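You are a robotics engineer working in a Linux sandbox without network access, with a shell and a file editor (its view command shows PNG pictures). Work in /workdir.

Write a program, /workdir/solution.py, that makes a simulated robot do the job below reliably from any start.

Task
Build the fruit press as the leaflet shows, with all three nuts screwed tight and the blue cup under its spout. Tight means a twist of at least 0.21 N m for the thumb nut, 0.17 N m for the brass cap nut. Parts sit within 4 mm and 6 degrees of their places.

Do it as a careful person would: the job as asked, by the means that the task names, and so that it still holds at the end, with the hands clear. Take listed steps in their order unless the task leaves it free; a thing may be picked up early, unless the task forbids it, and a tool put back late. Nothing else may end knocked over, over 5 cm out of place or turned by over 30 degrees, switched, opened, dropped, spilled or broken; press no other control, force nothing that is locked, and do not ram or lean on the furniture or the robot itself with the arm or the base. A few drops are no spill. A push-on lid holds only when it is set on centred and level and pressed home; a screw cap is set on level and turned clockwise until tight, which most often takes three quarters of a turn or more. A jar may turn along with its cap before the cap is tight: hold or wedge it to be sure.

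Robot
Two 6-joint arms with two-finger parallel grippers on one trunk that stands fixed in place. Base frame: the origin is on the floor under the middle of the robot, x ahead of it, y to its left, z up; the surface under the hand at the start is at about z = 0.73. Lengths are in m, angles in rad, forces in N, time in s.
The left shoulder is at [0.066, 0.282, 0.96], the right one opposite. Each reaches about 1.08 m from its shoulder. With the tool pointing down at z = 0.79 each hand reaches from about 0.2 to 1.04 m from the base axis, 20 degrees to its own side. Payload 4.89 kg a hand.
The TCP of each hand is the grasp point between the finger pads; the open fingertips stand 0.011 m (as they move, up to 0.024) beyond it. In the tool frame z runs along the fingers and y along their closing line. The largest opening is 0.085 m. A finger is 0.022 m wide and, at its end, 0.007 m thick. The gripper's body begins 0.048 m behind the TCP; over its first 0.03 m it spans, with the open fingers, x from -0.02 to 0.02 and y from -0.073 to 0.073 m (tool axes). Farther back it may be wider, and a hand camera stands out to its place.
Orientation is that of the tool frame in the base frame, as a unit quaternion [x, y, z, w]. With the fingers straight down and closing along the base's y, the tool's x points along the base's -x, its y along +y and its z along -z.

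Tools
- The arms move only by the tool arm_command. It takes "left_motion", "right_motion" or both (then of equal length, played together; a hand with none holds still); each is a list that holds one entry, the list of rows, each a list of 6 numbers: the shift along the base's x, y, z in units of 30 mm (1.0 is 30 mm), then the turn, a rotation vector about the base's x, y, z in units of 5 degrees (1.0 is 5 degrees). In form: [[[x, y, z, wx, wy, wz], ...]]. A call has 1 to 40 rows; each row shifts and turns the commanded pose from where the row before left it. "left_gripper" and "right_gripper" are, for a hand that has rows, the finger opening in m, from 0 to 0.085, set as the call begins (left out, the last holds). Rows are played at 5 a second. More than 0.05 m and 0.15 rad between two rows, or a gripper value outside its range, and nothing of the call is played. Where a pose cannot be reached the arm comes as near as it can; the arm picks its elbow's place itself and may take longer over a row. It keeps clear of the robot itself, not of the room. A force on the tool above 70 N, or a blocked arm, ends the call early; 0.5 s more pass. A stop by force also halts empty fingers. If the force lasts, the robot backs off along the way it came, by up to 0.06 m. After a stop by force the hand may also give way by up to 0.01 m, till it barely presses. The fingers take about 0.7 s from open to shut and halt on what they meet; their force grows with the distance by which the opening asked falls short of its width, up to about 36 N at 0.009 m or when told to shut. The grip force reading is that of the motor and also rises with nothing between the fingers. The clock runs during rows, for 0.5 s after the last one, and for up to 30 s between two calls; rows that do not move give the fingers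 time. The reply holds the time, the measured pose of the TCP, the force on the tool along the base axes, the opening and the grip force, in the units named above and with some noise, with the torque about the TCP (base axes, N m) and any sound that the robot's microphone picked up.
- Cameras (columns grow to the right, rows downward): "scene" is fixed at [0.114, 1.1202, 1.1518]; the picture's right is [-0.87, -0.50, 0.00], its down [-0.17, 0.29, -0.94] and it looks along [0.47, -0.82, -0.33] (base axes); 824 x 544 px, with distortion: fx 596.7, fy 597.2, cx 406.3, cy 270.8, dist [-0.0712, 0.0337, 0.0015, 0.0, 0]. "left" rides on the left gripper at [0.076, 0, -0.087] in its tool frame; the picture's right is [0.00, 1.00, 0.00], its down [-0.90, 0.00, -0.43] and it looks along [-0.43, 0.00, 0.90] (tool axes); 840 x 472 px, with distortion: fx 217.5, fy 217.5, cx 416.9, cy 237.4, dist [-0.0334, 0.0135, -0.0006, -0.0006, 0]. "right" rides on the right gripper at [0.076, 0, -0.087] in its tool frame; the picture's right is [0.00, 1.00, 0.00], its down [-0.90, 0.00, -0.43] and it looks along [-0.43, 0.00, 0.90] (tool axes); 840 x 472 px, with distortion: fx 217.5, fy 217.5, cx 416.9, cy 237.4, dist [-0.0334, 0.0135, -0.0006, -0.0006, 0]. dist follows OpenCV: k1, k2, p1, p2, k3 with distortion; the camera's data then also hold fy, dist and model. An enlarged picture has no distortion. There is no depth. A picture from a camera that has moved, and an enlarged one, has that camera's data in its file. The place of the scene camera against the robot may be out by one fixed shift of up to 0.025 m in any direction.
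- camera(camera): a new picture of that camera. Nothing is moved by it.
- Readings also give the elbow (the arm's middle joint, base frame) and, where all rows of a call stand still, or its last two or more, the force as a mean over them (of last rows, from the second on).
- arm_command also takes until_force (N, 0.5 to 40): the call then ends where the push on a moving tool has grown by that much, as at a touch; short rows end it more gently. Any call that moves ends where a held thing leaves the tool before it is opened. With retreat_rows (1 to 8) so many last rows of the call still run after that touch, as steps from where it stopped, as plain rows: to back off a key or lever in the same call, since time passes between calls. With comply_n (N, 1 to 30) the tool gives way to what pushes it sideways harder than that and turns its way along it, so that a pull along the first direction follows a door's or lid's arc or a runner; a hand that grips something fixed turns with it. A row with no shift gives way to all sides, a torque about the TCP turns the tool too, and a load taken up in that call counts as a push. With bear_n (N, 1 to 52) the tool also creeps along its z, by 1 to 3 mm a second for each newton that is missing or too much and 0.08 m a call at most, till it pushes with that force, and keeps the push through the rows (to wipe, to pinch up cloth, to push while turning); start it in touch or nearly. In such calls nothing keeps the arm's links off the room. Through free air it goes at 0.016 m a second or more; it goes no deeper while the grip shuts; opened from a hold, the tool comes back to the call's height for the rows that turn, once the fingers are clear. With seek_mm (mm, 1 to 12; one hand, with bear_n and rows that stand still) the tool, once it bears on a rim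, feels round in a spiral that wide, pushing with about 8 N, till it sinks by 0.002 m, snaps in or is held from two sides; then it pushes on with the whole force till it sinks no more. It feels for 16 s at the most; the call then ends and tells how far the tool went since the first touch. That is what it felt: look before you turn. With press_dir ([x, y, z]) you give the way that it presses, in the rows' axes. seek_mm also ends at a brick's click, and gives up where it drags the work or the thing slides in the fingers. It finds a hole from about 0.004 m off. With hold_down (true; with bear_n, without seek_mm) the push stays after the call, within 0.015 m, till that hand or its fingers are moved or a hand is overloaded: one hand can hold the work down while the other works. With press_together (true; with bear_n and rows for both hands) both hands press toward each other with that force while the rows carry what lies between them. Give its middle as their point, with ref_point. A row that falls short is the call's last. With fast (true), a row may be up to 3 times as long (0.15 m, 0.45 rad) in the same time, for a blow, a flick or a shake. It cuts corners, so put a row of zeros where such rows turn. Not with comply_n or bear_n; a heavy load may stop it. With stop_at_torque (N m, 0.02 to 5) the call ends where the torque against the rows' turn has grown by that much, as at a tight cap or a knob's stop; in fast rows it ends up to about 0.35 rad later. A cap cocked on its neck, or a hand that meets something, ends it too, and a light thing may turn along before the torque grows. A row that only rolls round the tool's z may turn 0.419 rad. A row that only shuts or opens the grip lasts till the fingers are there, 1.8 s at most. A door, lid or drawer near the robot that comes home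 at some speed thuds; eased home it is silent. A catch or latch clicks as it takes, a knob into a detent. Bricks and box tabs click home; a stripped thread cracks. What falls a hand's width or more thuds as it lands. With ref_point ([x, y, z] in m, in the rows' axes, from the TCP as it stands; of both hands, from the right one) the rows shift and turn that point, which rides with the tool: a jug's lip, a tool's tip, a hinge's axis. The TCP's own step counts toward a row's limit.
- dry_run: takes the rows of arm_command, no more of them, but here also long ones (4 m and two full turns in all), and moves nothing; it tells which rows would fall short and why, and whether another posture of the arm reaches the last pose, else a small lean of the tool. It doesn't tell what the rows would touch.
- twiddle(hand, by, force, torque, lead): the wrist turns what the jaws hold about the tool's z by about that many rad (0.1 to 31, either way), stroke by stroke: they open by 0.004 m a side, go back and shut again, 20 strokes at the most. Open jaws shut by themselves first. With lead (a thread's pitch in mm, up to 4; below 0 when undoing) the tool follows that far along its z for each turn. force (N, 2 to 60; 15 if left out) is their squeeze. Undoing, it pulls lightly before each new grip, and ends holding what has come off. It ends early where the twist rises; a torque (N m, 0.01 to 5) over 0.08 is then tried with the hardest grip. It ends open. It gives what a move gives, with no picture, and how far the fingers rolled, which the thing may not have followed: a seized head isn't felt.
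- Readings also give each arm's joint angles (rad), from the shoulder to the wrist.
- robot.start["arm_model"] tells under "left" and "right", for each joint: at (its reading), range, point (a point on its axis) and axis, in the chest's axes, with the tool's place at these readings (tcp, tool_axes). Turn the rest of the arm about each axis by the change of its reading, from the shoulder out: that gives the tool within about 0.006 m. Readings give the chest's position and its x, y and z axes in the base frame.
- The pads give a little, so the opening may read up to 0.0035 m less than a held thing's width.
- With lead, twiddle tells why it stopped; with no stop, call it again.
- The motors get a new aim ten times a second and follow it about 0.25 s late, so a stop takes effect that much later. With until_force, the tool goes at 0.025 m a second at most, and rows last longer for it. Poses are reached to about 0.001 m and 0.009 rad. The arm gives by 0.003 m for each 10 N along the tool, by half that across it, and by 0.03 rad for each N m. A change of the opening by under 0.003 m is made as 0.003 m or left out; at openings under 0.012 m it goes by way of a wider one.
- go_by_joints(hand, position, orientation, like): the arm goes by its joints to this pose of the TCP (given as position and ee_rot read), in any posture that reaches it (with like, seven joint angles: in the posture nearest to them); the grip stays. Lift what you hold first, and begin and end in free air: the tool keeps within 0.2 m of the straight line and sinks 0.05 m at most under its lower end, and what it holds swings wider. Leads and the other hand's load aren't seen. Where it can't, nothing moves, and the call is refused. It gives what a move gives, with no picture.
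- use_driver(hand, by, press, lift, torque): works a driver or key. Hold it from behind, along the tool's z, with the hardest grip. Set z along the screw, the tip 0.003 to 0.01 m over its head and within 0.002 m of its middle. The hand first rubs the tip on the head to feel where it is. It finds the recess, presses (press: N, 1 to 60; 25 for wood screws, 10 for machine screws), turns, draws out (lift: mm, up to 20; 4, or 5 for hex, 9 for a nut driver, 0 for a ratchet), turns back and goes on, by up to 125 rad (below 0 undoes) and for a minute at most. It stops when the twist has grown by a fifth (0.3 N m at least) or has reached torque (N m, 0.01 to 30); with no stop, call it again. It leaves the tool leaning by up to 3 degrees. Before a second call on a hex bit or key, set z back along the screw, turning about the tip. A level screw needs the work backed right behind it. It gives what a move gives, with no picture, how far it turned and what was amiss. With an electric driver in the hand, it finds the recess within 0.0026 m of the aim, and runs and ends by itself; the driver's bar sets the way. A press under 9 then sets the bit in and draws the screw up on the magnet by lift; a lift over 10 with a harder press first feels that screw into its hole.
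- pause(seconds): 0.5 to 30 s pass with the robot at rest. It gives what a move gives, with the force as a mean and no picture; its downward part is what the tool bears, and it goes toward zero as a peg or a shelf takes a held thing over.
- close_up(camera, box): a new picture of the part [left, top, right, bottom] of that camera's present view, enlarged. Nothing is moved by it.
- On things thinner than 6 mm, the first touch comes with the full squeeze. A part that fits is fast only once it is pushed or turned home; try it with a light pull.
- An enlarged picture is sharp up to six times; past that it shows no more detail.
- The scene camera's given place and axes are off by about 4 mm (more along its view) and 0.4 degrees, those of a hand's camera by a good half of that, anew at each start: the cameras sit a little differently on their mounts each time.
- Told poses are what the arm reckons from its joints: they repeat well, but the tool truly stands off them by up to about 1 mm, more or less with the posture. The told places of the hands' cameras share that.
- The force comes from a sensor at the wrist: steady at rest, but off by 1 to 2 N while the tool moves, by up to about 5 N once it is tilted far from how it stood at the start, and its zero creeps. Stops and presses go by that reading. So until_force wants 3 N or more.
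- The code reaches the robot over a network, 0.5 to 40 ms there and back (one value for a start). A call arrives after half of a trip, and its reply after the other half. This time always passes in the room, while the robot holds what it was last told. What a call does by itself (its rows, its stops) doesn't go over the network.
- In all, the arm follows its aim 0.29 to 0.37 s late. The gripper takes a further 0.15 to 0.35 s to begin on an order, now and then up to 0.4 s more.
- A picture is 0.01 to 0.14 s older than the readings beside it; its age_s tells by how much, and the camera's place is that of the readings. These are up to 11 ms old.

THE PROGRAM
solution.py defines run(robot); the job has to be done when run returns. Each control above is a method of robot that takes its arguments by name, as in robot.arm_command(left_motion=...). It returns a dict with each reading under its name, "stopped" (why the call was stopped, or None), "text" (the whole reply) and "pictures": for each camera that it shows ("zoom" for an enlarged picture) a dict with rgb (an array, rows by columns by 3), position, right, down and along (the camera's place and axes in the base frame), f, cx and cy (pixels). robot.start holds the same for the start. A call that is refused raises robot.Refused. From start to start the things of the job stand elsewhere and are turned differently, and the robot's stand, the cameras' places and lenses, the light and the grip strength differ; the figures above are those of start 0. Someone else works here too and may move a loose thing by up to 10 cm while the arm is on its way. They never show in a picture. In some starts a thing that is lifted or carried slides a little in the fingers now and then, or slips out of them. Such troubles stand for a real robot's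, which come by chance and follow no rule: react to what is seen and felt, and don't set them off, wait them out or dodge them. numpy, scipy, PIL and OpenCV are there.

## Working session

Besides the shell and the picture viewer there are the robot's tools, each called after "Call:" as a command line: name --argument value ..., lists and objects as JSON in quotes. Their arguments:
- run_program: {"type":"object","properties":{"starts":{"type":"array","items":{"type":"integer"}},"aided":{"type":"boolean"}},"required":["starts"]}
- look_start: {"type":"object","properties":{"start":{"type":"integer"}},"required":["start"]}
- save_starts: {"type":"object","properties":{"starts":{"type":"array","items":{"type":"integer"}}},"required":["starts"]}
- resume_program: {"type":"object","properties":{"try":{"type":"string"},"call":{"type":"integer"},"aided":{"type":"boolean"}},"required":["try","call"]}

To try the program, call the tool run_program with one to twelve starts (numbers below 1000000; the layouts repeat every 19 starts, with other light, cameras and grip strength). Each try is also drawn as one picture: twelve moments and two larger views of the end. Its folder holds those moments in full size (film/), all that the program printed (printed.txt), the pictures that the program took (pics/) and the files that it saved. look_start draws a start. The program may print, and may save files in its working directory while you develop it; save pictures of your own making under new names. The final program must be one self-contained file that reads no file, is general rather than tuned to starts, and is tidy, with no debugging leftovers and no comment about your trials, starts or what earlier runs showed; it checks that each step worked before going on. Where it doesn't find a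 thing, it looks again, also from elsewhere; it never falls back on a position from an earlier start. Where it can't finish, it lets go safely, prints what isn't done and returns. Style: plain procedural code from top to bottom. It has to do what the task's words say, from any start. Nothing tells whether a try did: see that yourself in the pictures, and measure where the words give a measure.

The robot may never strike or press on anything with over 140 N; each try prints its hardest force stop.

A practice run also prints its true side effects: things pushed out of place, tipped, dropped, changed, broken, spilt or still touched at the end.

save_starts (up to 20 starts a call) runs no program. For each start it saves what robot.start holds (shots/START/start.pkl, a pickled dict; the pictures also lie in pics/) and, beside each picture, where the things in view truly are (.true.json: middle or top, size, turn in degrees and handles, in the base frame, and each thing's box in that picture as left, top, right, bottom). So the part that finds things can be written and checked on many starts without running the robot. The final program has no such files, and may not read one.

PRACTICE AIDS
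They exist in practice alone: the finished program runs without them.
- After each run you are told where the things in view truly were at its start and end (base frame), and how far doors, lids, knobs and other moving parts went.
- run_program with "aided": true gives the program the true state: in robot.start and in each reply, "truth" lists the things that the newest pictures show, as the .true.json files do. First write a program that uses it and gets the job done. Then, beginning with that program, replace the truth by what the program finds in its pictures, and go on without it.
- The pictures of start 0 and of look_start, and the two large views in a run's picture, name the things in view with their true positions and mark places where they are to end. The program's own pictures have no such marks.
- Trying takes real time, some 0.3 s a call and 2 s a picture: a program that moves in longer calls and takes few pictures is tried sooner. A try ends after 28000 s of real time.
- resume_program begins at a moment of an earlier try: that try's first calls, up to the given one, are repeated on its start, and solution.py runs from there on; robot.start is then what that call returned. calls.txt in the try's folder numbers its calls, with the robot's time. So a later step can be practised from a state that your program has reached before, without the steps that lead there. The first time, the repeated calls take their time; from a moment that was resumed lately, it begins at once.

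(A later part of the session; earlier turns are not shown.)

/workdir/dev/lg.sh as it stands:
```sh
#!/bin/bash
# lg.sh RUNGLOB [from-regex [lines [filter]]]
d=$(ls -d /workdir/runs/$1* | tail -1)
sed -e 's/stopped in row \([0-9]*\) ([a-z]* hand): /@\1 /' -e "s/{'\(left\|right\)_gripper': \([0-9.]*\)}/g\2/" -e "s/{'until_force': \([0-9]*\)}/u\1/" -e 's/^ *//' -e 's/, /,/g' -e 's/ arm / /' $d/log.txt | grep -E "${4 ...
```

Call:
run_program --starts '[36,38,40,42,43,44,45,47,49,51,56,58]'

```text
start 36: the program ran to its end; ended at 1314 s after 499 calls; force stops 0; side effects: none; picture: runs/037_start36/film.png
truly, at the start (base frame, m): fruit press stand middle [0.53, 0.25, 0.846], turned -92.0 degrees; tasting cup middle [0.406, 0.487, 0.762], turned -6.0 degrees; juice pan middle [0.606, 0.657, 0.746], turned -86.0 degrees; basket floor middle [0.435, 0.663, 0.745], turned -86.0 degrees; wooden stave middle [0.42, 0.047, 0.779], turned -90.0 degrees; wooden stave middle [0.42, -0.009, 0.779], turned -90.0 degrees; wooden stave middle [0.42, -0.065, 0.779], turned -90.0 degrees; wooden stave middle [0.42, -0.121, 0.779], turned -90.0 degrees; wooden stave middle [0.42, -0.177, 0.779], turned -90.0 degrees; wooden stave middle [0.49, 0.047, 0.779], turned -90.0 degrees; wooden stave middle [0.49, -0.009, 0.779], turned -90.0 degrees; wooden stave middle [0.49, -0.065, 0.779], turned -90.0 degrees; wooden stave middle [0.49, -0.121, 0.779], turned -90.0 degrees; wooden stave middle [0.49, -0.177, 0.779], turned -90.0 degrees; basket hoop middle [0.521, 0.494, 0.745], turned -86.0 degrees; press plunger middle [0.664, 0.498, 0.78], turned -86.0 degrees
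truly, at the end (base frame, m): fruit press stand middle [0.53, 0.25, 0.846], turned -92.0 degrees; tasting cup middle [0.405, 0.255, 0.757], turned -37.0 degrees; juice pan middle [0.51, 0.251, 0.811], turned -92.0 degrees; basket floor middle [0.531, 0.25, 0.814], turned -57.0 degrees; wooden stave middle [0.581, 0.247, 0.853], turned -93.0 degrees; wooden stave middle [0.57, 0.219, 0.853], turned 53.0 degrees; wooden stave middle [0.544, 0.202, 0.853], turned 15.0 degrees; wooden stave middle [0.514, 0.203, 0.853], turned -21.0 degrees; wooden stave middle [0.49, 0.223, 0.853], turned -57.0 degrees; wooden stave middle [0.573, 0.277, 0.853], turned 123.0 degrees; wooden stave middle [0.548, 0.295, 0.853], turned -21.0 degrees; wooden stave middle [0.518, 0.298, 0.853], turned 14.0 degrees; wooden stave middle [0.492, 0.282, 0.853], turned 51.0 degrees; wooden stave middle [0.482, 0.253, 0.853], turned -94.0 degrees; basket hoop middle [0.531, 0.25, 0.891], turned -64.0 degrees; press plunger middle [0.53, 0.25, 0.87], turned -102.0 degrees
Setback: the thumb nut needs another grip.

start 38: the program ran to its end; ended at 1414 s after 528 calls; force stops 0; side effects: none; picture: runs/037_start38/film.png
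truly, at the start (base frame, m): fruit press stand middle [0.53, 0.254, 0.846], turned -170.0 degrees; tasting cup middle [0.414, 0.433, 0.762], turned -89.0 degrees; juice pan middle [0.608, 0.619, 0.746], turned -89.0 degrees; basket floor middle [0.437, 0.636, 0.745], turned -89.0 degrees; wooden stave middle [0.444, 0.071, 0.779], turned -99.0 degrees; wooden stave middle [0.435, 0.016, 0.779], turned -99.0 degrees; wooden stave middle [0.425, -0.04, 0.779], turned -99.0 degrees; wooden stave middle [0.416, -0.095, 0.779], turned -99.0 degrees; wooden stave middle [0.407, -0.15, 0.779], turned -99.0 degrees; wooden stave middle [0.513, 0.059, 0.779], turned -99.0 degrees; wooden stave middle [0.504, 0.004, 0.779], turned -99.0 degrees; wooden stave middle [0.494, -0.051, 0.779], turned -99.0 degrees; wooden stave middle [0.485, -0.106, 0.779], turned -99.0 degrees; wooden stave middle [0.476, -0.162, 0.779], turned -99.0 degrees; basket hoop middle [0.513, 0.462, 0.745], turned -89.0 degrees; press plunger middle [0.655, 0.457, 0.78], turned -89.0 degrees
truly, at the end (base frame, m): fruit press stand middle [0.532, 0.235, 0.846], turned -170.0 degrees; tasting cup middle [0.51, 0.357, 0.757], turned 161.0 degrees; juice pan middle [0.529, 0.256, 0.811], turned -170.0 degrees; basket floor middle [0.534, 0.235, 0.814], turned -134.0 degrees; wooden stave middle [0.543, 0.186, 0.853], turned 11.0 degrees; wooden stave middle [0.512, 0.19, 0.853], turned -26.0 degrees; wooden stave middle [0.49, 0.211, 0.853], turned -62.0 degrees; wooden stave middle [0.577, 0.259, 0.853], turned -62.0 degrees; wooden stave middle [0.556, 0.28, 0.853], turned -28.0 degrees; wooden stave middle [0.569, 0.2, 0.853], turned 47.0 degrees; wooden stave middle [0.583, 0.228, 0.853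], turned 82.0 degrees; wooden stave middle [0.485, 0.242, 0.853], turned 82.0 degrees; wooden stave middle [0.498, 0.27, 0.853], turned 46.0 degrees; wooden stave middle [0.525, 0.285, 0.853], turned 10.0 degrees; basket hoop middle [0.532, 0.235, 0.891], turned -109.0 degrees; press plunger middle [0.532, 0.235, 0.87], turned -109.0 degrees

start 40: the program ran to its end; ended at 1424 s after 555 calls; force stops 0; side effects: none; picture: runs/037_start40/film.png
truly, at the start (base frame, m): fruit press stand middle [0.669, 0.248, 0.846], turned 19.0 degrees; tasting cup middle [0.513, 0.47, 0.762], turned -86.0 degrees; juice pan middle [0.697, 0.667, 0.746], turned -86.0 degrees; basket floor middle [0.526, 0.675, 0.745], turned -86.0 degrees; wooden stave middle [0.52, 0.047, 0.779], turned -90.0 degrees; wooden stave middle [0.52, -0.009, 0.779], turned -90.0 degrees; wooden stave middle [0.52, -0.065, 0.779], turned -90.0 degrees; wooden stave middle [0.52, -0.121, 0.779], turned -90.0 degrees; wooden stave middle [0.52, -0.177, 0.779], turned -90.0 degrees; wooden stave middle [0.59, 0.047, 0.779], turned -90.0 degrees; wooden stave middle [0.59, -0.009, 0.779], turned -90.0 degrees; wooden stave middle [0.59, -0.065, 0.779], turned -90.0 degrees; wooden stave middle [0.59, -0.121, 0.779], turned -90.0 degrees; wooden stave middle [0.59, -0.177, 0.779], turned -90.0 degrees; basket hoop middle [0.611, 0.504, 0.745], turned -86.0 degrees; press plunger middle [0.753, 0.507, 0.78], turned -86.0 degrees
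truly, at the end (base frame, m): fruit press stand middle [0.669, 0.248, 0.846], turned 19.0 degrees; tasting cup middle [0.709, 0.129, 0.757], turned 173.0 degrees; juice pan middle [0.677, 0.227, 0.811], turned 19.0 degrees; basket floor middle [0.67, 0.247, 0.814], turned -89.0 degrees; wooden stave middle [0.654, 0.293, 0.853], turned 19.0 degrees; wooden stave middle [0.685, 0.294, 0.853], turned -17.0 degrees; wooden stave middle [0.71, 0.277, 0.853], turned -53.0 degrees; wooden stave middle [0.63, 0.217, 0.853], turned -52.0 degrees; wooden stave middle [0.656, 0.2, 0.853], turned -17.0 degrees; wooden stave middle [0.63, 0.275, 0.853], turned 55.0 degrees; wooden stave middle [0.62, 0.245, 0.853], turned -89.0 degrees; wooden stave middle [0.72, 0.247, 0.853], turned -90.0 degrees; wooden stave middle [0.71, 0.219, 0.853], turned 55.0 degrees; wooden stave middle [0.686, 0.2, 0.853], turned 19.0 degrees; basket hoop middle [0.669, 0.249, 0.891], turned -119.0 degrees; press plunger middle [0.669, 0.248, 0.87], turned -97.0 degrees

start 42: the program ran to its end; ended at 1305 s after 480 calls; force stops 0; side effects: none; picture: runs/037_start42/film.png
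truly, at the start (base frame, m): fruit press stand middle [0.55, 0.244, 0.846], turned -91.0 degrees; tasting cup middle [0.399, 0.499, 0.762], turned 143.0 degrees; juice pan middle [0.612, 0.633, 0.746], turned -90.0 degrees; basket floor middle [0.442, 0.653, 0.745], turned -90.0 degrees; wooden stave middle [0.42, 0.047, 0.779], turned -90.0 degrees; wooden stave middle [0.42, -0.009, 0.779], turned -90.0 degrees; wooden stave middle [0.42, -0.065, 0.779], turned -90.0 degrees; wooden stave middle [0.42, -0.121, 0.779], turned -90.0 degrees; wooden stave middle [0.42, -0.177, 0.779], turned -90.0 degrees; wooden stave middle [0.49, 0.047, 0.779], turned -90.0 degrees; wooden stave middle [0.49, -0.009, 0.779], turned -90.0 degrees; wooden stave middle [0.49, -0.065, 0.779], turned -90.0 degrees; wooden stave middle [0.49, -0.121, 0.779], turned -90.0 degrees; wooden stave middle [0.49, -0.177, 0.779], turned -90.0 degrees; basket hoop middle [0.515, 0.477, 0.745], turned -90.0 degrees; press plunger middle [0.655, 0.49, 0.78], turned -2.0 degrees
truly, at the end (base frame, m): fruit press stand middle [0.55, 0.244, 0.846], turned -91.0 degrees; tasting cup middle [0.425, 0.246, 0.757], turned 113.0 degrees; juice pan middle [0.53, 0.244, 0.811], turned -91.0 degrees; basket floor middle [0.55, 0.244, 0.814], turned 161.0 degrees; wooden stave middle [0.597, 0.243, 0.853], turned -91.0 degrees; wooden stave middle [0.589, 0.214, 0.853], turned 55.0 degrees; wooden stave middle [0.564, 0.196, 0.853], turned 19.0 degrees; wooden stave middle [0.533, 0.196, 0.853], turned -18.0 degrees; wooden stave middle [0.509, 0.215, 0.853], turned -54.0 degrees; wooden stave middle [0.591, 0.273, 0.853], turned -55.0 degrees; wooden stave middle [0.566, 0.291, 0.853], turned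 -19.0 degrees; wooden stave middle [0.535, 0.291, 0.853], turned 17.0 degrees; wooden stave middle [0.509, 0.274, 0.853], turned 53.0 degrees; wooden stave middle [0.5, 0.244, 0.853], turned -91.0 degrees; basket hoop middle [0.549, 0.245, 0.891], turned -175.0 degrees; press plunger middle [0.548, 0.246, 0.87], turned -14.0 degrees

start 43: the program ran to its end; ended at 1917 s after 755 calls; force stops 0; side effects: none; picture: runs/037_start43/film.png
truly, at the start (base frame, m): fruit press stand middle [0.615, 0.25, 0.846], turned -90.0 degrees; tasting cup middle [0.449, 0.484, 0.762], turned -106.0 degrees; juice pan middle [0.645, 0.664, 0.746], turned -85.0 degrees; basket floor middle [0.474, 0.671, 0.745], turned -85.0 degrees; wooden stave middle [0.471, 0.043, 0.779], turned -93.0 degrees; wooden stave middle [0.469, -0.013, 0.779], turned -93.0 degrees; wooden stave middle [0.466, -0.069, 0.779], turned -93.0 degrees; wooden stave middle [0.463, -0.125, 0.779], turned -93.0 degrees; wooden stave middle [0.461, -0.181, 0.779], turned -93.0 degrees; wooden stave middle [0.541, 0.039, 0.779], turned -93.0 degrees; wooden stave middle [0.538, -0.017, 0.779], turned -93.0 degrees; wooden stave middle [0.536, -0.072, 0.779], turned -93.0 degrees; wooden stave middle [0.533, -0.128, 0.779], turned -93.0 degrees; wooden stave middle [0.531, -0.184, 0.779], turned -93.0 degrees; basket hoop middle [0.561, 0.501, 0.745], turned -85.0 degrees; press plunger middle [0.699, 0.494, 0.78], turned 31.0 degrees
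truly, at the end (base frame, m): fruit press stand middle [0.615, 0.25, 0.846], turned -90.0 degrees; tasting cup middle [0.49, 0.251, 0.757], turned -135.0 degrees; juice pan middle [0.594, 0.25, 0.811], turned -90.0 degrees; basket floor middle [0.616, 0.249, 0.814], turned -55.0 degrees; wooden stave middle [0.666, 0.249, 0.853], turned -91.0 degrees; wooden stave middle [0.655, 0.219, 0.853], turned 53.0 degrees; wooden stave middle [0.629, 0.203, 0.853], turned 18.0 degrees; wooden stave middle [0.601, 0.297, 0.853], turned 17.0 degrees; wooden stave middle [0.576, 0.279, 0.853], turned 53.0 degrees; wooden stave middle [0.657, 0.278, 0.853], turned -55.0 degrees; wooden stave middle [0.632, 0.296, 0.853], turned -19.0 degrees; wooden stave middle [0.599, 0.202, 0.853], turned -18.0 degrees; wooden stave middle [0.575, 0.22, 0.853], turned -54.0 degrees; wooden stave middle [0.566, 0.25, 0.853], turned -91.0 degrees; basket hoop middle [0.616, 0.25, 0.891], turned -158.0 degrees; press plunger middle [0.616, 0.25, 0.87], turned 16.0 degrees
Setback: the thumb nut is not in the fingers any more.
Setback: the thumb nut is not where it should be.
Setback: the thumb nut is not where it should be.
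Setback: the thumb nut is nowhere to be seen.
Setback: the thumb nut is nowhere to be seen.
Setback: the thumb nut is nowhere to be seen.
Setback: the thumb nut is nowhere to be seen.
Setback: the thumb nut is nowhere to be seen.
Setback: the thumb nut is nowhere to be seen.
GIVEUP 17

start 44: the program ran to its end; ended at 1493 s after 577 calls; force stops 0; side effects: none; picture: runs/037_start44/film.png
truly, at the start (base frame, m): fruit press stand middle [0.615, 0.201, 0.846], turned -90.0 degrees; tasting cup middle [0.447, 0.489, 0.762], turned 84.0 degrees; juice pan middle [0.662, 0.583, 0.746], turned -90.0 degrees; basket floor middle [0.492, 0.603, 0.745], turned -90.0 degrees; wooden stave middle [0.471, -0.031, 0.779], turned -93.0 degrees; wooden stave middle [0.468, -0.087, 0.779], turned -93.0 degrees; wooden stave middle [0.465, -0.143, 0.779], turned -93.0 degrees; wooden stave middle [0.462, -0.199, 0.779], turned -93.0 degrees; wooden stave middle [0.459, -0.255, 0.779], turned -93.0 degrees; wooden stave middle [0.541, -0.035, 0.779], turned -93.0 degrees; wooden stave middle [0.538, -0.091, 0.779], turned -93.0 degrees; wooden stave middle [0.535, -0.147, 0.779], turned -93.0 degrees; wooden stave middle [0.532, -0.203, 0.779], turned -93.0 degrees; wooden stave middle [0.529, -0.259, 0.779], turned -93.0 degrees; basket hoop middle [0.565, 0.427, 0.745], turned -90.0 degrees; press plunger middle [0.707, 0.42, 0.78], turned -90.0 degrees
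truly, at the end (base frame, m): fruit press stand middle [0.615, 0.201, 0.846], turned -90.0 degrees; tasting cup middle [0.489, 0.201, 0.757], turned 54.0 degrees; juice pan middle [0.594, 0.2, 0.811], turned -90.0 degrees; basket floor middle [0.616, 0.2, 0.814], turned 162.0 degrees; wooden stave middle [0.666, 0.2, 0.853], turned -90.0 degrees; wooden stave middle [0.655, 0.171, 0.853], turned 55.0 degrees; wooden stave middle [0.631, 0.152, 0.853], turned 18.0 degrees; wooden stave middle [0.601, 0.247, 0.853], turned 18.0 degrees; wooden stave middle [0.575, 0.17, 0.853], turned -54.0 degrees; wooden stave middle [0.657, 0.228, 0.853], turned -55.0 degrees; wooden stave middle [0.632, 0.247, 0.853], turned -19.0 degrees; wooden stave middle [0.601, 0.152, 0.853], turned -17.0 degrees; wooden stave middle [0.576, 0.229, 0.853], turned 54.0 degrees; wooden stave middle [0.567, 0.2, 0.853], turned -90.0 degrees; basket hoop middle [0.615, 0.2, 0.891], turned -130.0 degrees; press plunger middle [0.615, 0.2, 0.87], turned -117.0 degrees
Setback: the hoop is not in the fingers any more.
Setback: the hoop is not in the fingers any more.
Setback: the plunger is not where it should be.

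start 45: the program ran to its end; ended at 1398 s after 517 calls; force stops 0; side effects: none; picture: runs/037_start45/film.png
truly, at the start (base frame, m): fruit press stand middle [0.558, 0.148, 0.846], turned 158.0 degrees; tasting cup middle [0.398, 0.422, 0.762], turned -16.0 degrees; juice pan middle [0.612, 0.533, 0.746], turned -90.0 degrees; basket floor middle [0.442, 0.553, 0.745], turned -90.0 degrees; wooden stave middle [0.428, -0.06, 0.779], turned -93.0 degrees; wooden stave middle [0.425, -0.116, 0.779], turned -93.0 degrees; wooden stave middle [0.422, -0.172, 0.779], turned -93.0 degrees; wooden stave middle [0.419, -0.228, 0.779], turned -93.0 degrees; wooden stave middle [0.416, -0.284, 0.779], turned -93.0 degrees; wooden stave middle [0.498, -0.064, 0.779], turned -93.0 degrees; wooden stave middle [0.495, -0.12, 0.779], turned -93.0 degrees; wooden stave middle [0.492, -0.176, 0.779], turned -93.0 degrees; wooden stave middle [0.489, -0.232, 0.779], turned -93.0 degrees; wooden stave middle [0.486, -0.288, 0.779], turned -93.0 degrees; basket hoop middle [0.515, 0.377, 0.745], turned -90.0 degrees; press plunger middle [0.675, 0.355, 0.78], turned 116.0 degrees
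truly, at the end (base frame, m): fruit press stand middle [0.558, 0.148, 0.846], turned 158.0 degrees; tasting cup middle [0.605, 0.265, 0.757], turned 22.0 degrees; juice pan middle [0.567, 0.167, 0.811], turned 159.0 degrees; basket floor middle [0.56, 0.147, 0.814], turned -165.0 degrees; wooden stave middle [0.543, 0.102, 0.853], turned -22.0 degrees; wooden stave middle [0.518, 0.12, 0.853], turned -57.0 degrees; wooden stave middle [0.598, 0.116, 0.853], turned 51.0 degrees; wooden stave middle [0.521, 0.179, 0.853], turned 51.0 degrees; wooden stave middle [0.547, 0.195, 0.853], turned 15.0 degrees; wooden stave middle [0.572, 0.1, 0.853], turned 15.0 degrees; wooden stave middle [0.51, 0.15, 0.853], turned -93.0 degrees; wooden stave middle [0.609, 0.144, 0.853], turned -94.0 degrees; wooden stave middle [0.6, 0.174, 0.853], turned -57.0 degrees; wooden stave middle [0.578, 0.194, 0.853], turned -21.0 degrees; basket hoop middle [0.558, 0.149, 0.891], turned -120.0 degrees; press plunger middle [0.558, 0.149, 0.87], turned 94.0 degrees
Setback: the handwheel is not where it should be.

start 47: the program ran to its end; ended at 1458 s after 535 calls; force stops 0; side effects: none; picture: runs/037_start47/film.png
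truly, at the start (base frame, m): fruit press stand middle [0.504, 0.317, 0.846], turned 166.0 degrees; tasting cup middle [0.349, 0.565, 0.762], turned 172.0 degrees; juice pan middle [0.562, 0.683, 0.746], turned -90.0 degrees; basket floor middle [0.392, 0.703, 0.745], turned -90.0 degrees; wooden stave middle [0.369, 0.099, 0.779], turned -92.0 degrees; wooden stave middle [0.367, 0.043, 0.779], turned -92.0 degrees; wooden stave middle [0.365, -0.013, 0.779], turned -92.0 degrees; wooden stave middle [0.363, -0.069, 0.779], turned -92.0 degrees; wooden stave middle [0.36, -0.125, 0.779], turned -92.0 degrees; wooden stave middle [0.439, 0.096, 0.779], turned -92.0 degrees; wooden stave middle [0.437, 0.04, 0.779], turned -92.0 degrees; wooden stave middle [0.435, -0.016, 0.779], turned -92.0 degrees; wooden stave middle [0.432, -0.072, 0.779], turned -92.0 degrees; wooden stave middle [0.43, -0.128, 0.779], turned -92.0 degrees; basket hoop middle [0.465, 0.527, 0.745], turned -90.0 degrees; press plunger middle [0.607, 0.52, 0.78], turned -90.0 degrees
truly, at the end (base frame, m): fruit press stand middle [0.501, 0.305, 0.846], turned 166.0 degrees; tasting cup middle [0.531, 0.427, 0.757], turned -156.0 degrees; juice pan middle [0.507, 0.326, 0.811], turned 166.0 degrees; basket floor middle [0.502, 0.306, 0.814], turned 164.0 degrees; wooden stave middle [0.489, 0.258, 0.853], turned -16.0 degrees; wooden stave middle [0.463, 0.276, 0.853], turned -52.0 degrees; wooden stave middle [0.453, 0.304, 0.853], turned -88.0 degrees; wooden stave middle [0.462, 0.334, 0.853], turned 56.0 degrees; wooden stave middle [0.486, 0.352, 0.853], turned 20.0 degrees; wooden stave middle [0.519, 0.259, 0.853], turned 21.0 degrees; wooden stave middle [0.543, 0.278, 0.853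], turned 56.0 degrees; wooden stave middle [0.552, 0.307, 0.853], turned -89.0 degrees; wooden stave middle [0.542, 0.336, 0.853], turned -53.0 degrees; wooden stave middle [0.516, 0.354, 0.853], turned -17.0 degrees; basket hoop middle [0.501, 0.306, 0.891], turned -116.0 degrees; press plunger middle [0.502, 0.306, 0.87], turned -119.0 degrees

start 49: the program ran to its end; ended at 1363 s after 517 calls; force stops 0; side effects: none; picture: runs/037_start49/film.png
truly, at the start (base frame, m): fruit press stand middle [0.544, 0.188, 0.846], turned -16.0 degrees; tasting cup middle [0.398, 0.485, 0.762], turned -119.0 degrees; juice pan middle [0.612, 0.586, 0.746], turned -92.0 degrees; basket floor middle [0.443, 0.612, 0.745], turned -92.0 degrees; wooden stave middle [0.42, -0.003, 0.779], turned -90.0 degrees; wooden stave middle [0.42, -0.059, 0.779], turned -90.0 degrees; wooden stave middle [0.42, -0.115, 0.779], turned -90.0 degrees; wooden stave middle [0.42, -0.171, 0.779], turned -90.0 degrees; wooden stave middle [0.42, -0.227, 0.779], turned -90.0 degrees; wooden stave middle [0.49, -0.003, 0.779], turned -90.0 degrees; wooden stave middle [0.49, -0.059, 0.779], turned -90.0 degrees; wooden stave middle [0.49, -0.115, 0.779], turned -90.0 degrees; wooden stave middle [0.49, -0.171, 0.779], turned -90.0 degrees; wooden stave middle [0.49, -0.227, 0.779], turned -90.0 degrees; basket hoop middle [0.51, 0.434, 0.745], turned -92.0 degrees; press plunger middle [0.661, 0.419, 0.78], turned 84.0 degrees
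truly, at the end (base frame, m): fruit press stand middle [0.545, 0.196, 0.846], turned -17.0 degrees; tasting cup middle [0.51, 0.075, 0.757], turned 105.0 degrees; juice pan middle [0.54, 0.175, 0.811], turned -17.0 degrees; basket floor middle [0.547, 0.195, 0.814], turned -161.0 degrees; wooden stave middle [0.561, 0.244, 0.853], turned -17.0 degrees; wooden stave middle [0.587, 0.226, 0.853], turned -53.0 degrees; wooden stave middle [0.507, 0.224, 0.853], turned 55.0 degrees; wooden stave middle [0.586, 0.168, 0.853], turned 55.0 degrees; wooden stave middle [0.563, 0.148, 0.853], turned 20.0 degrees; wooden stave middle [0.531, 0.243, 0.853], turned 19.0 degrees; wooden stave middle [0.597, 0.197, 0.853], turned -89.0 degrees; wooden stave middle [0.497, 0.194, 0.853], turned -89.0 degrees; wooden stave middle [0.507, 0.166, 0.853], turned -54.0 degrees; wooden stave middle [0.532, 0.147, 0.853], turned -17.0 degrees; basket hoop middle [0.547, 0.196, 0.891], turned -120.0 degrees; press plunger middle [0.547, 0.195, 0.87], turned 53.0 degrees
Setback: the thumb nut needs another grip.

start 51: the program ran to its end; ended at 1337 s after 499 calls; force stops 0; side effects: none; picture: runs/037_start51/film.png
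truly, at the start (base frame, m): fruit press stand middle [0.523, 0.27, 0.846], turned -170.0 degrees; tasting cup middle [0.404, 0.473, 0.762], turned -89.0 degrees; juice pan middle [0.597, 0.66, 0.746], turned -89.0 degrees; basket floor middle [0.427, 0.676, 0.745], turned -89.0 degrees; wooden stave middle [0.419, 0.0, 0.779], turned -90.0 degrees; wooden stave middle [0.419, -0.056, 0.779], turned -90.0 degrees; wooden stave middle [0.419, -0.112, 0.779], turned -90.0 degrees; wooden stave middle [0.419, -0.168, 0.779], turned -90.0 degrees; wooden stave middle [0.419, -0.224, 0.779], turned -90.0 degrees; wooden stave middle [0.489, 0.001, 0.779], turned -90.0 degrees; wooden stave middle [0.489, -0.055, 0.779], turned -90.0 degrees; wooden stave middle [0.489, -0.111, 0.779], turned -90.0 degrees; wooden stave middle [0.489, -0.167, 0.779], turned -90.0 degrees; wooden stave middle [0.489, -0.223, 0.779], turned -90.0 degrees; basket hoop middle [0.503, 0.502, 0.745], turned -89.0 degrees; press plunger middle [0.65, 0.509, 0.78], turned -95.0 degrees
truly, at the end (base frame, m): fruit press stand middle [0.523, 0.269, 0.846], turned -170.0 degrees; tasting cup middle [0.501, 0.392, 0.757], turned -19.0 degrees; juice pan middle [0.52, 0.29, 0.811], turned -170.0 degrees; basket floor middle [0.524, 0.269, 0.814], turned -135.0 degrees; wooden stave middle [0.531, 0.219, 0.853], turned 9.0 degrees; wooden stave middle [0.501, 0.225, 0.853], turned -27.0 degrees; wooden stave middle [0.571, 0.262, 0.853], turned 81.0 degrees; wooden stave middle [0.474, 0.278, 0.853], turned 81.0 degrees; wooden stave middle [0.489, 0.305, 0.853], turned 45.0 degrees; wooden stave middle [0.558, 0.234, 0.853], turned 45.0 degrees; wooden stave middle [0.479, 0.247, 0.853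], turned -63.0 degrees; wooden stave middle [0.569, 0.292, 0.853], turned -63.0 degrees; wooden stave middle [0.547, 0.314, 0.853], turned -27.0 degrees; wooden stave middle [0.517, 0.319, 0.853], turned 9.0 degrees; basket hoop middle [0.523, 0.27, 0.891], turned -109.0 degrees; press plunger middle [0.523, 0.268, 0.87], turned -116.0 degrees

start 56: the program ran to its end; ended at 1408 s after 529 calls; force stops 0; side effects: none; picture: runs/037_start56/film.png
truly, at the start (base frame, m): fruit press stand middle [0.518, 0.147, 0.846], turned 160.0 degrees; tasting cup middle [0.349, 0.397, 0.762], turned -38.0 degrees; juice pan middle [0.562, 0.533, 0.746], turned -90.0 degrees; basket floor middle [0.392, 0.553, 0.745], turned -90.0 degrees; wooden stave middle [0.365, -0.074, 0.779], turned -87.0 degrees; wooden stave middle [0.367, -0.13, 0.779], turned -87.0 degrees; wooden stave middle [0.37, -0.186, 0.779], turned -87.0 degrees; wooden stave middle [0.373, -0.241, 0.779], turned -87.0 degrees; wooden stave middle [0.376, -0.297, 0.779], turned -87.0 degrees; wooden stave middle [0.434, -0.07, 0.779], turned -87.0 degrees; wooden stave middle [0.437, -0.126, 0.779], turned -87.0 degrees; wooden stave middle [0.44, -0.182, 0.779], turned -87.0 degrees; wooden stave middle [0.443, -0.238, 0.779], turned -87.0 degrees; wooden stave middle [0.446, -0.294, 0.779], turned -87.0 degrees; basket hoop middle [0.465, 0.377, 0.745], turned -90.0 degrees; press plunger middle [0.607, 0.37, 0.78], turned -90.0 degrees
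truly, at the end (base frame, m): fruit press stand middle [0.518, 0.147, 0.846], turned 160.0 degrees; tasting cup middle [0.56, 0.265, 0.757], turned 3.0 degrees; juice pan middle [0.526, 0.166, 0.811], turned 160.0 degrees; basket floor middle [0.518, 0.146, 0.814], turned -165.0 degrees; wooden stave middle [0.5, 0.1, 0.853], turned -21.0 degrees; wooden stave middle [0.531, 0.099, 0.853], turned 14.0 degrees; wooden stave middle [0.557, 0.115, 0.853], turned 51.0 degrees; wooden stave middle [0.48, 0.178, 0.853], turned 51.0 degrees; wooden stave middle [0.506, 0.194, 0.853], turned 15.0 degrees; wooden stave middle [0.476, 0.119, 0.853], turned -57.0 degrees; wooden stave middle [0.469, 0.149, 0.853], turned -94.0 degrees; wooden stave middle [0.568, 0.144, 0.853], turned -93.0 degrees; wooden stave middle [0.561, 0.173, 0.853], turned -58.0 degrees; wooden stave middle [0.537, 0.193, 0.853], turned -21.0 degrees; basket hoop middle [0.519, 0.147, 0.891], turned -108.0 degrees; press plunger middle [0.518, 0.148, 0.87], turned -125.0 degrees
Setback: the stave is not in the fingers any more.
Setback: the stave needs another grip.

start 58: the program ran to its end; ended at 705 s after 343 calls; force stops 0; side effects: none; picture: runs/037_start58/film.png
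truly, at the start (base frame, m): fruit press stand middle [0.671, 0.154, 0.846], turned -92.0 degrees; tasting cup middle [0.515, 0.35, 0.762], turned -90.0 degrees; juice pan middle [0.712, 0.533, 0.746], turned -90.0 degrees; basket floor middle [0.542, 0.553, 0.745], turned -90.0 degrees; wooden stave middle [0.521, -0.053, 0.779], turned -94.0 degrees; wooden stave middle [0.518, -0.109, 0.779], turned -94.0 degrees; wooden stave middle [0.514, -0.165, 0.779], turned -94.0 degrees; wooden stave middle [0.51, -0.221, 0.779], turned -94.0 degrees; wooden stave middle [0.507, -0.277, 0.779], turned -94.0 degrees; wooden stave middle [0.591, -0.058, 0.779], turned -94.0 degrees; wooden stave middle [0.588, -0.113, 0.779], turned -94.0 degrees; wooden stave middle [0.584, -0.169, 0.779], turned -94.0 degrees; wooden stave middle [0.58, -0.225, 0.779], turned -94.0 degrees; wooden stave middle [0.577, -0.281, 0.779], turned -94.0 degrees; basket hoop middle [0.615, 0.377, 0.745], turned -90.0 degrees; press plunger middle [0.757, 0.37, 0.78], turned -90.0 degrees
truly, at the end (base frame, m): fruit press stand middle [0.671, 0.154, 0.846], turned -92.0 degrees; tasting cup middle [0.546, 0.159, 0.757], turned -107.0 degrees; juice pan middle [0.651, 0.155, 0.811], turned -92.0 degrees; basket floor middle [0.673, 0.153, 0.814], turned 159.0 degrees; wooden stave middle [0.722, 0.151, 0.853], turned -92.0 degrees; wooden stave middle [0.712, 0.123, 0.853], turned 51.0 degrees; wooden stave middle [0.686, 0.106, 0.853], turned 15.0 degrees; wooden stave middle [0.66, 0.201, 0.853], turned 16.0 degrees; wooden stave middle [0.561, 0.042, 0.734], turned 32.0 degrees; wooden stave middle [0.714, 0.18, 0.853], turned -57.0 degrees; wooden stave middle [0.691, 0.2, 0.853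], turned -21.0 degrees; wooden stave middle [0.656, 0.107, 0.853], turned -21.0 degrees; wooden stave middle [0.634, 0.184, 0.853], turned -129.0 degrees; wooden stave middle [0.577, -0.281, 0.779], turned -94.0 degrees; basket hoop middle [0.615, 0.377, 0.745], turned -90.0 degrees; press plunger middle [0.757, 0.37, 0.78], turned -90.0 degrees
Setback: the stave is not in the fingers any more.
Setback: the stave is not in the fingers any more.
Setback: the stave is not where it should be.
Setback: the stave is not where it should be.
Setback: the stave is not where it should be.
Setback: neither hand can bring the stave to its place.
Setback: neither hand can bring the stave to its place.
Setback: neither hand can bring the stave to its place.
Setback: neither hand can bring the stave to its place.
Setback: neither hand can bring the stave to its place.
Setback: neither hand can bring the stave to its place.
Setback: neither hand can bring the stave to its place.
Setback: neither hand can bring the stave to its place.
GIVEUP 11
```

```bash
cd /workdir; for s in 36 38 40 42 43 44 45 47 49 51 56 58; do echo "== $s"; grep -E "SETBACK|GIVEUP|DONE|FAIL|spot|  nut|  cup|blocked|found again" runs/037_start$s/log.txt | cut -c1-150 | uniq | head -24; done
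```

```text
== 36
SETBACK the thumb nut needs another grip call 401
  nut True [-0.2 0.0 0.0 | 0.0 0.0 -15.8]
  nut True [1.0 0.2 -0.4 | 0.0 0.0 -10.5]
  nut True [-0.2 0.1 0.3 | 0.0 0.0 -19.0]
  cup [-0.4 0.9 0.0 | 0.0 0.0 0.0] 0.83
DONE True
== 38
  nut True [-0.4 -0.3 -0.9 | 0.0 0.0 -34.2]
  nut True [-0.5 0.6 0.3 | 0.0 0.0 -12.2]
  nut True [0.4 0.0 -0.8 | 0.0 0.0 -13.8]
  cup [0.1 -0.8 0.0 | 0.0 0.0 0.0] 0.79
DONE True
== 40
  nut True [-0.5 0.6 0.6 | 0.0 0.0 -10.0]
  nut True [-0.1 0.4 0.1 | 0.0 0.0 -15.7]
  spot [0.68 0.  ] 0.0
  nut True [0.1 0.3 -0.0 | 0.0 0.0 -24.1]
  cup [-0.4 -0.4 0.0 | 0.0 0.0 0.0] 0.82
DONE True
== 42
  nut True [0.3 -0.0 -0.0 | 0.0 0.0 -29.9]
  nut True [-0.1 -0.6 -0.6 | 0.0 0.0 4.3]
  nut True [0.3 -0.3 -1.1 | 0.0 0.0 -12.0]
  cup [-0.1 0.2 0.0 | 0.0 0.0 0.0] 0.81
DONE True
== 43
SETBACK the thumb nut is not in the fingers any more call 406
  found again thumb nut 0 [ 707.83 -184.71  735.59]
  nut True [0.7 0.3 -0.8 | 0.0 0.0 2.9]
SETBACK the thumb nut is not where it should be call 457
  found again thumb nut 0 [723.35 133.96 735.59]
SETBACK the thumb nut is not where it should be call 489
SETBACK the thumb nut is nowhere to be seen call 534
SETBACK the thumb nut is nowhere to be seen call 578
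SETBACK the thumb nut is nowhere to be seen call 622
SETBACK the thumb nut is nowhere to be seen call 666
SETBACK the thumb nut is nowhere to be seen call 710
SETBACK the thumb nut is nowhere to be seen call 754
GIVEUP 17 thumb nut
== 44
SETBACK the hoop is not in the fingers any more call 317
  found again hoop [558.39 438.76 734.59]
SETBACK the hoop is not in the fingers any more call 330
  found again hoop [561.07 396.61 734.59]
SETBACK the plunger is not where it should be call 415
  found again plunger [625.11 461.57 734.59]
  nut True [-0.1 0.2 0.4 | 0.0 0.0 -4.5]
  nut True [0.3 0.1 -0.5 | 0.0 0.0 -3.6]
  spot [ 0.62 -0.16] 0.0
  nut True [-0.1 0.1 -0.3 | 0.0 0.0 8.3]
  cup [-0.5 0.6 0.0 | 0.0 0.0 0.0] 0.83
DONE True
== 45
  nut True [-0.6 0.7 0.9 | 0.0 0.0 -25.8]
  nut True [-0.2 -0.0 -0.2 | 0.0 0.0 -25.0]
SETBACK the handwheel is not where it should be call 459
  found again handwheel [ 567.13 -150.37  734.99]
  nut True [0.1 0.0 -0.3 | 0.0 0.0 29.0]
  cup [-0.1 1.0 0.0 | 0.0 0.0 0.0] 0.77
DONE True
== 47
  nut True [-0.1 -0.4 -0.6 | 0.0 0.0 -12.7]
  nut True [0.0 -0.4 -0.5 | 0.0 0.0 70.4]
  spot [0.54 0.04] 0.0
  nut True [0.2 0.2 -0.4 | 0.0 0.0 -5.2]
  cup [-0.5 -0.1 0.0 | 0.0 0.0 0.0] 0.84
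DONE True
== 49
  nut True [-1.0 -0.3 0.3 | 0.0 0.0 -4.5]
SETBACK the thumb nut needs another grip call 443
  nut True [-0.7 0.2 -0.7 | 0.0 0.0 29.9]
  nut True [-0.3 0.2 0.7 | 0.0 0.0 43.0]
  cup [-0.4 -0.2 0.0 | 0.0 0.0 0.0] 0.73
DONE True
== 51
  nut True [0.3 0.3 0.5 | 0.0 0.0 -30.2]
  nut True [0.4 0.5 -0.9 | 0.0 0.0 -24.4]
  nut True [-0.3 0.0 0.8 | 0.0 0.0 35.1]
  cup [-0.3 -0.5 0.0 | 0.0 0.0 0.0] 0.79
DONE True
== 56
SETBACK the stave is not in the fingers any more call 248
  found again stave 6 [ 393.78 -163.73  735.19]
SETBACK the stave needs another grip call 298
  nut True [-0.1 0.9 -0.0 | 0.0 0.0 22.4]
  nut True [-0.1 -0.3 0.1 | 0.0 0.0 -1.4]
  nut True [0.6 0.2 0.0 | 0.0 0.0 -4.8]
  cup [-0.4 0.4 0.0 | 0.0 0.0 0.0] 0.82
DONE True
== 58
SETBACK the stave is not in the fingers any more call 176
  found again stave 7 [604.33 -24.61 734.99]
SETBACK the stave is not in the fingers any more call 269
  found again stave 5 [ 579.38 -195.34  734.99]
SETBACK the stave is not where it should be call 279
  found again stave 5 [596.69  16.22 734.99]
SETBACK the stave is not where it should be call 298
  found again stave 5 [ 579.39 -200.36  734.99]
SETBACK the stave is not where it should be call 309
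  found again stave 5 [ 582.9  -274.82  734.99]
SETBACK neither hand can bring the stave to its place call 342
GIVEUP 11 stave
```

View /workdir/runs/037_start43/film.png

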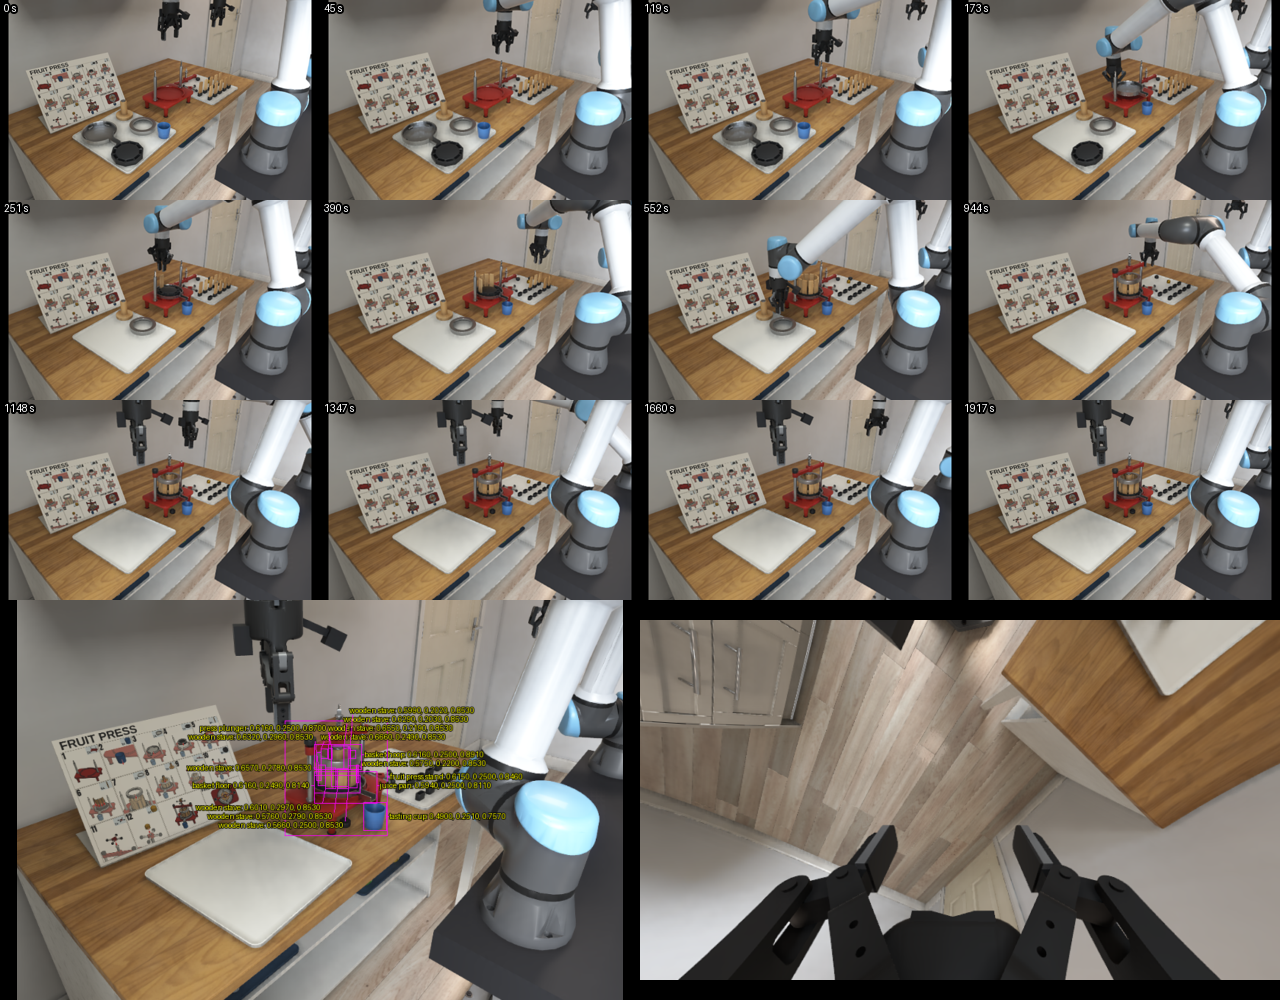

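```bash
cd /workdir; W=210 dev/lg.sh 037_start43 "STEP 16" 16; echo ...;  W=210 dev/lg.sh 037_start43 "STEP 17" 14; echo; for s in 44 56 58; do echo == $s; grep -B4 "not in the fingers" runs/037_start$s/log.txt | sed -e 's/^ *//' | cut -c1-230; done
```

```text
STEP 16 after call 397 real 773
== thumb nut 0 left call 397 rolls 0.06 -0.13
#398 695s l n=17  [0.7131,-0.092,0.8522] F [-0.2,0.3,0.2] w 0.0259 0.0 
#399 696s l n=2 g0.044 [0.713,-0.092,0.8522] F [-0.1,0.5,0.1] w 0.0439 0.1 
#401 699s l n=7  [0.6783,-0.1531,0.802] F [-0.8,0.1,-0.1] w 0.0439 0.0 
measured thumb nut 0 [-1.2 1.6 0.8 | 0.4 0.8 0.0] 0.5 z 5.77
levelled [-0.9 1.4 0.8 | 0.0 0.0 0.0] 0.49
#403 700s l n=2  [0.6768,-0.1516,0.786] F [-0.6,0.2,0.4] w 0.0439 0.0 
#404 702s l n=8 u4 [0.6766,-0.1513,0.7655] F [-0.2,-0.3,0.4] w 0.0439 0.1 
at grip [-0.1 -0.2 -0.2 | -0.3 0.2 -0.3]
#405 704s l n=2 g0.0 [0.6766,-0.1513,0.7657] F [-0.5,0.0,0.3] w 0.0288 30.4 
#406 706s l n=5  [0.6766,-0.1515,0.7953] F [-0.7,-0.1,-0.3] w 0.0 22.9 @5 the held thing left the tool
SETBACK the thumb nut is not in the fingers any more call 406
#407 713s l n=31  [0.399,0.6588,1.1402] F [0.0,-0.1,0.4] w 0.0 22.9 
#408 718s r n=22  [0.7077,-0.1176,1.0611] F [-0.3,-1.3,-0.3] w 0.0605 0.0 
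#409 719s r n=2 g0.085 [0.7078,-0.1176,1.0611] F [-0.4,-1.3,-0.3] w 0.0852 0.1 
found again thumb nut 0 [ 707.83 -184.71  735.59]
...
STEP 17 after call 435 real 1173
== thumb nut 0 left call 435 rolls 0.08 -0.02
#436 944s l n=23  [0.743,-0.1248,0.8524] F [-0.5,0.5,0.2] w 0.0449 0.1 
#438 946s l n=7  [0.7077,-0.1852,0.8019] F [-0.3,0.4,0.4] w 0.0449 0.0 
measured thumb nut 0 [-0.3 1.1 -3.4 | 1.1 -0.0 0.0] 0.41 z 1.6
levelled [-0.4 0.9 -3.3 | 0.0 0.0 0.0] 0.4
#440 948s l n=3  [0.7073,-0.1839,0.7809] F [-0.1,0.1,0.2] w 0.0449 0.0 
#441 950s l n=7 u4 [0.7076,-0.1841,0.7617] F [-0.4,-0.1,-0.2] w 0.0449 0.1 
at grip [0.1 -0.3 0.1 | 0.1 0.1 -0.3]
#442 952s l n=2 g0.0 [0.7075,-0.1841,0.7618] F [-0.5,0.1,0.0] w 0.0288 30.7 
#443 953s l n=5  [0.7073,-0.1841,0.7922] F [0.0,0.3,-0.4] w 0.0288 30.6 
#444 957s l n=16  [0.6145,0.144,1.0169] F [0.1,0.3,-0.3] w 0.0288 30.7 
hold [-0.4 0.1 0.1 | 0.0 0.1 0.0] 0.41 0.41 0.41
support crossbar [0.2 -0.5 0.0 | 0.0 0.0 0.2] 0.47
#448 959s l n=2  [0.6151,0.1434,1.004] F [-0.4,0.1,0.3] w 0.0288 30.8 

== 44
at grip [0.6 -0.3 0.5 | -0.6 0.3 -0.1]
#315 561s arm l n=2 {'left_gripper': 0.0} [0.552, 0.4779, 0.7689] F [0.1, -0.6, 0.9] w 0.0173 27.5 
#316 562s arm l n=5  [0.5513, 0.478, 0.7982] F [0.8, -0.6, -1.2] w 0.0173 27.9 
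#317 564s arm l n=21  [0.5525, 0.4759, 0.8702] F [0.1, -0.7, 0.1] w 0.0 22.6 stopped in row 4 (left hand): the held thing left the tool
SETBACK the hoop is not in the fingers any more call 317
--
at grip [0.1 -0.6 -0.1 | 0.0 0.1 0.1]
#328 583s arm l n=2 {'left_gripper': 0.0} [0.5585, 0.3856, 0.7687] F [0.1, -0.8, 1.6] w 0.0173 27.8 
#329 584s arm l n=5  [0.5585, 0.3861, 0.7989] F [0.4, -0.7, -1.1] w 0.0173 28.0 
#330 586s arm l n=20  [0.5593, 0.3768, 0.9456] F [-0.1, -0.5, 0.4] w 0.0 22.2 stopped in row 7 (left hand): the held thing left the tool heard: thud
SETBACK the hoop is not in the fingers any more call 330
== 56
at grip [0.2 -0.5 0.2 | -0.1 -0.1 -0.3]
#246 429s arm l n=2 {'left_gripper': 0.0} [0.3735, -0.2414, 0.8265] F [0.4, -0.4, -0.5] w 0.0092 30.5 
#247 431s arm l n=5  [0.3732, -0.241, 0.8562] F [0.6, -0.3, -0.1] w 0.0088 29.3 
#248 433s arm l n=28  [0.4062, -0.1143, 0.8868] F [-0.2, 0.1, -0.5] w 0.0 24.4 stopped in row 8 (left hand): the held thing left the tool
SETBACK the stave is not in the fingers any more call 248
== 58
at grip [0.3 -0.2 -0.1 | 0.2 -0.4 0.0]
#174 334s arm l n=2 {'left_gripper': 0.0} [0.5147, -0.1648, 0.8253] F [-0.2, 0.9, 1.0] w 0.0089 27.7 
#175 335s arm l n=5  [0.515, -0.165, 0.8559] F [0.0, 0.8, -0.4] w 0.0089 28.5 
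#176 338s arm l n=26  [0.6249, 0.0111, 1.0248] F [0.3, 1.1, 0.0] w 0.0 22.6 stopped in row 13 (left hand): the held thing left the tool heard: thud
SETBACK the stave is not in the fingers any more call 176
--
at grip [0.3 -0.2 -0.2 | 0.2 0.1 0.3]
#267 490s arm l n=2 {'left_gripper': 0.0} [0.5074, -0.2767, 0.8248] F [0.0, 0.4, 1.2] w 0.0089 28.1 
#268 492s arm l n=5  [0.5074, -0.2768, 0.8543] F [0.3, 0.9, -0.4] w 0.0089 28.0 
#269 496s arm l n=29  [0.5981, 0.051, 0.9387] F [0.0, 0.6, 0.6] w 0.0 22.5 stopped in row 17 (left hand): the held thing left the tool heard: thud
SETBACK the stave is not in the fingers any more call 269
```

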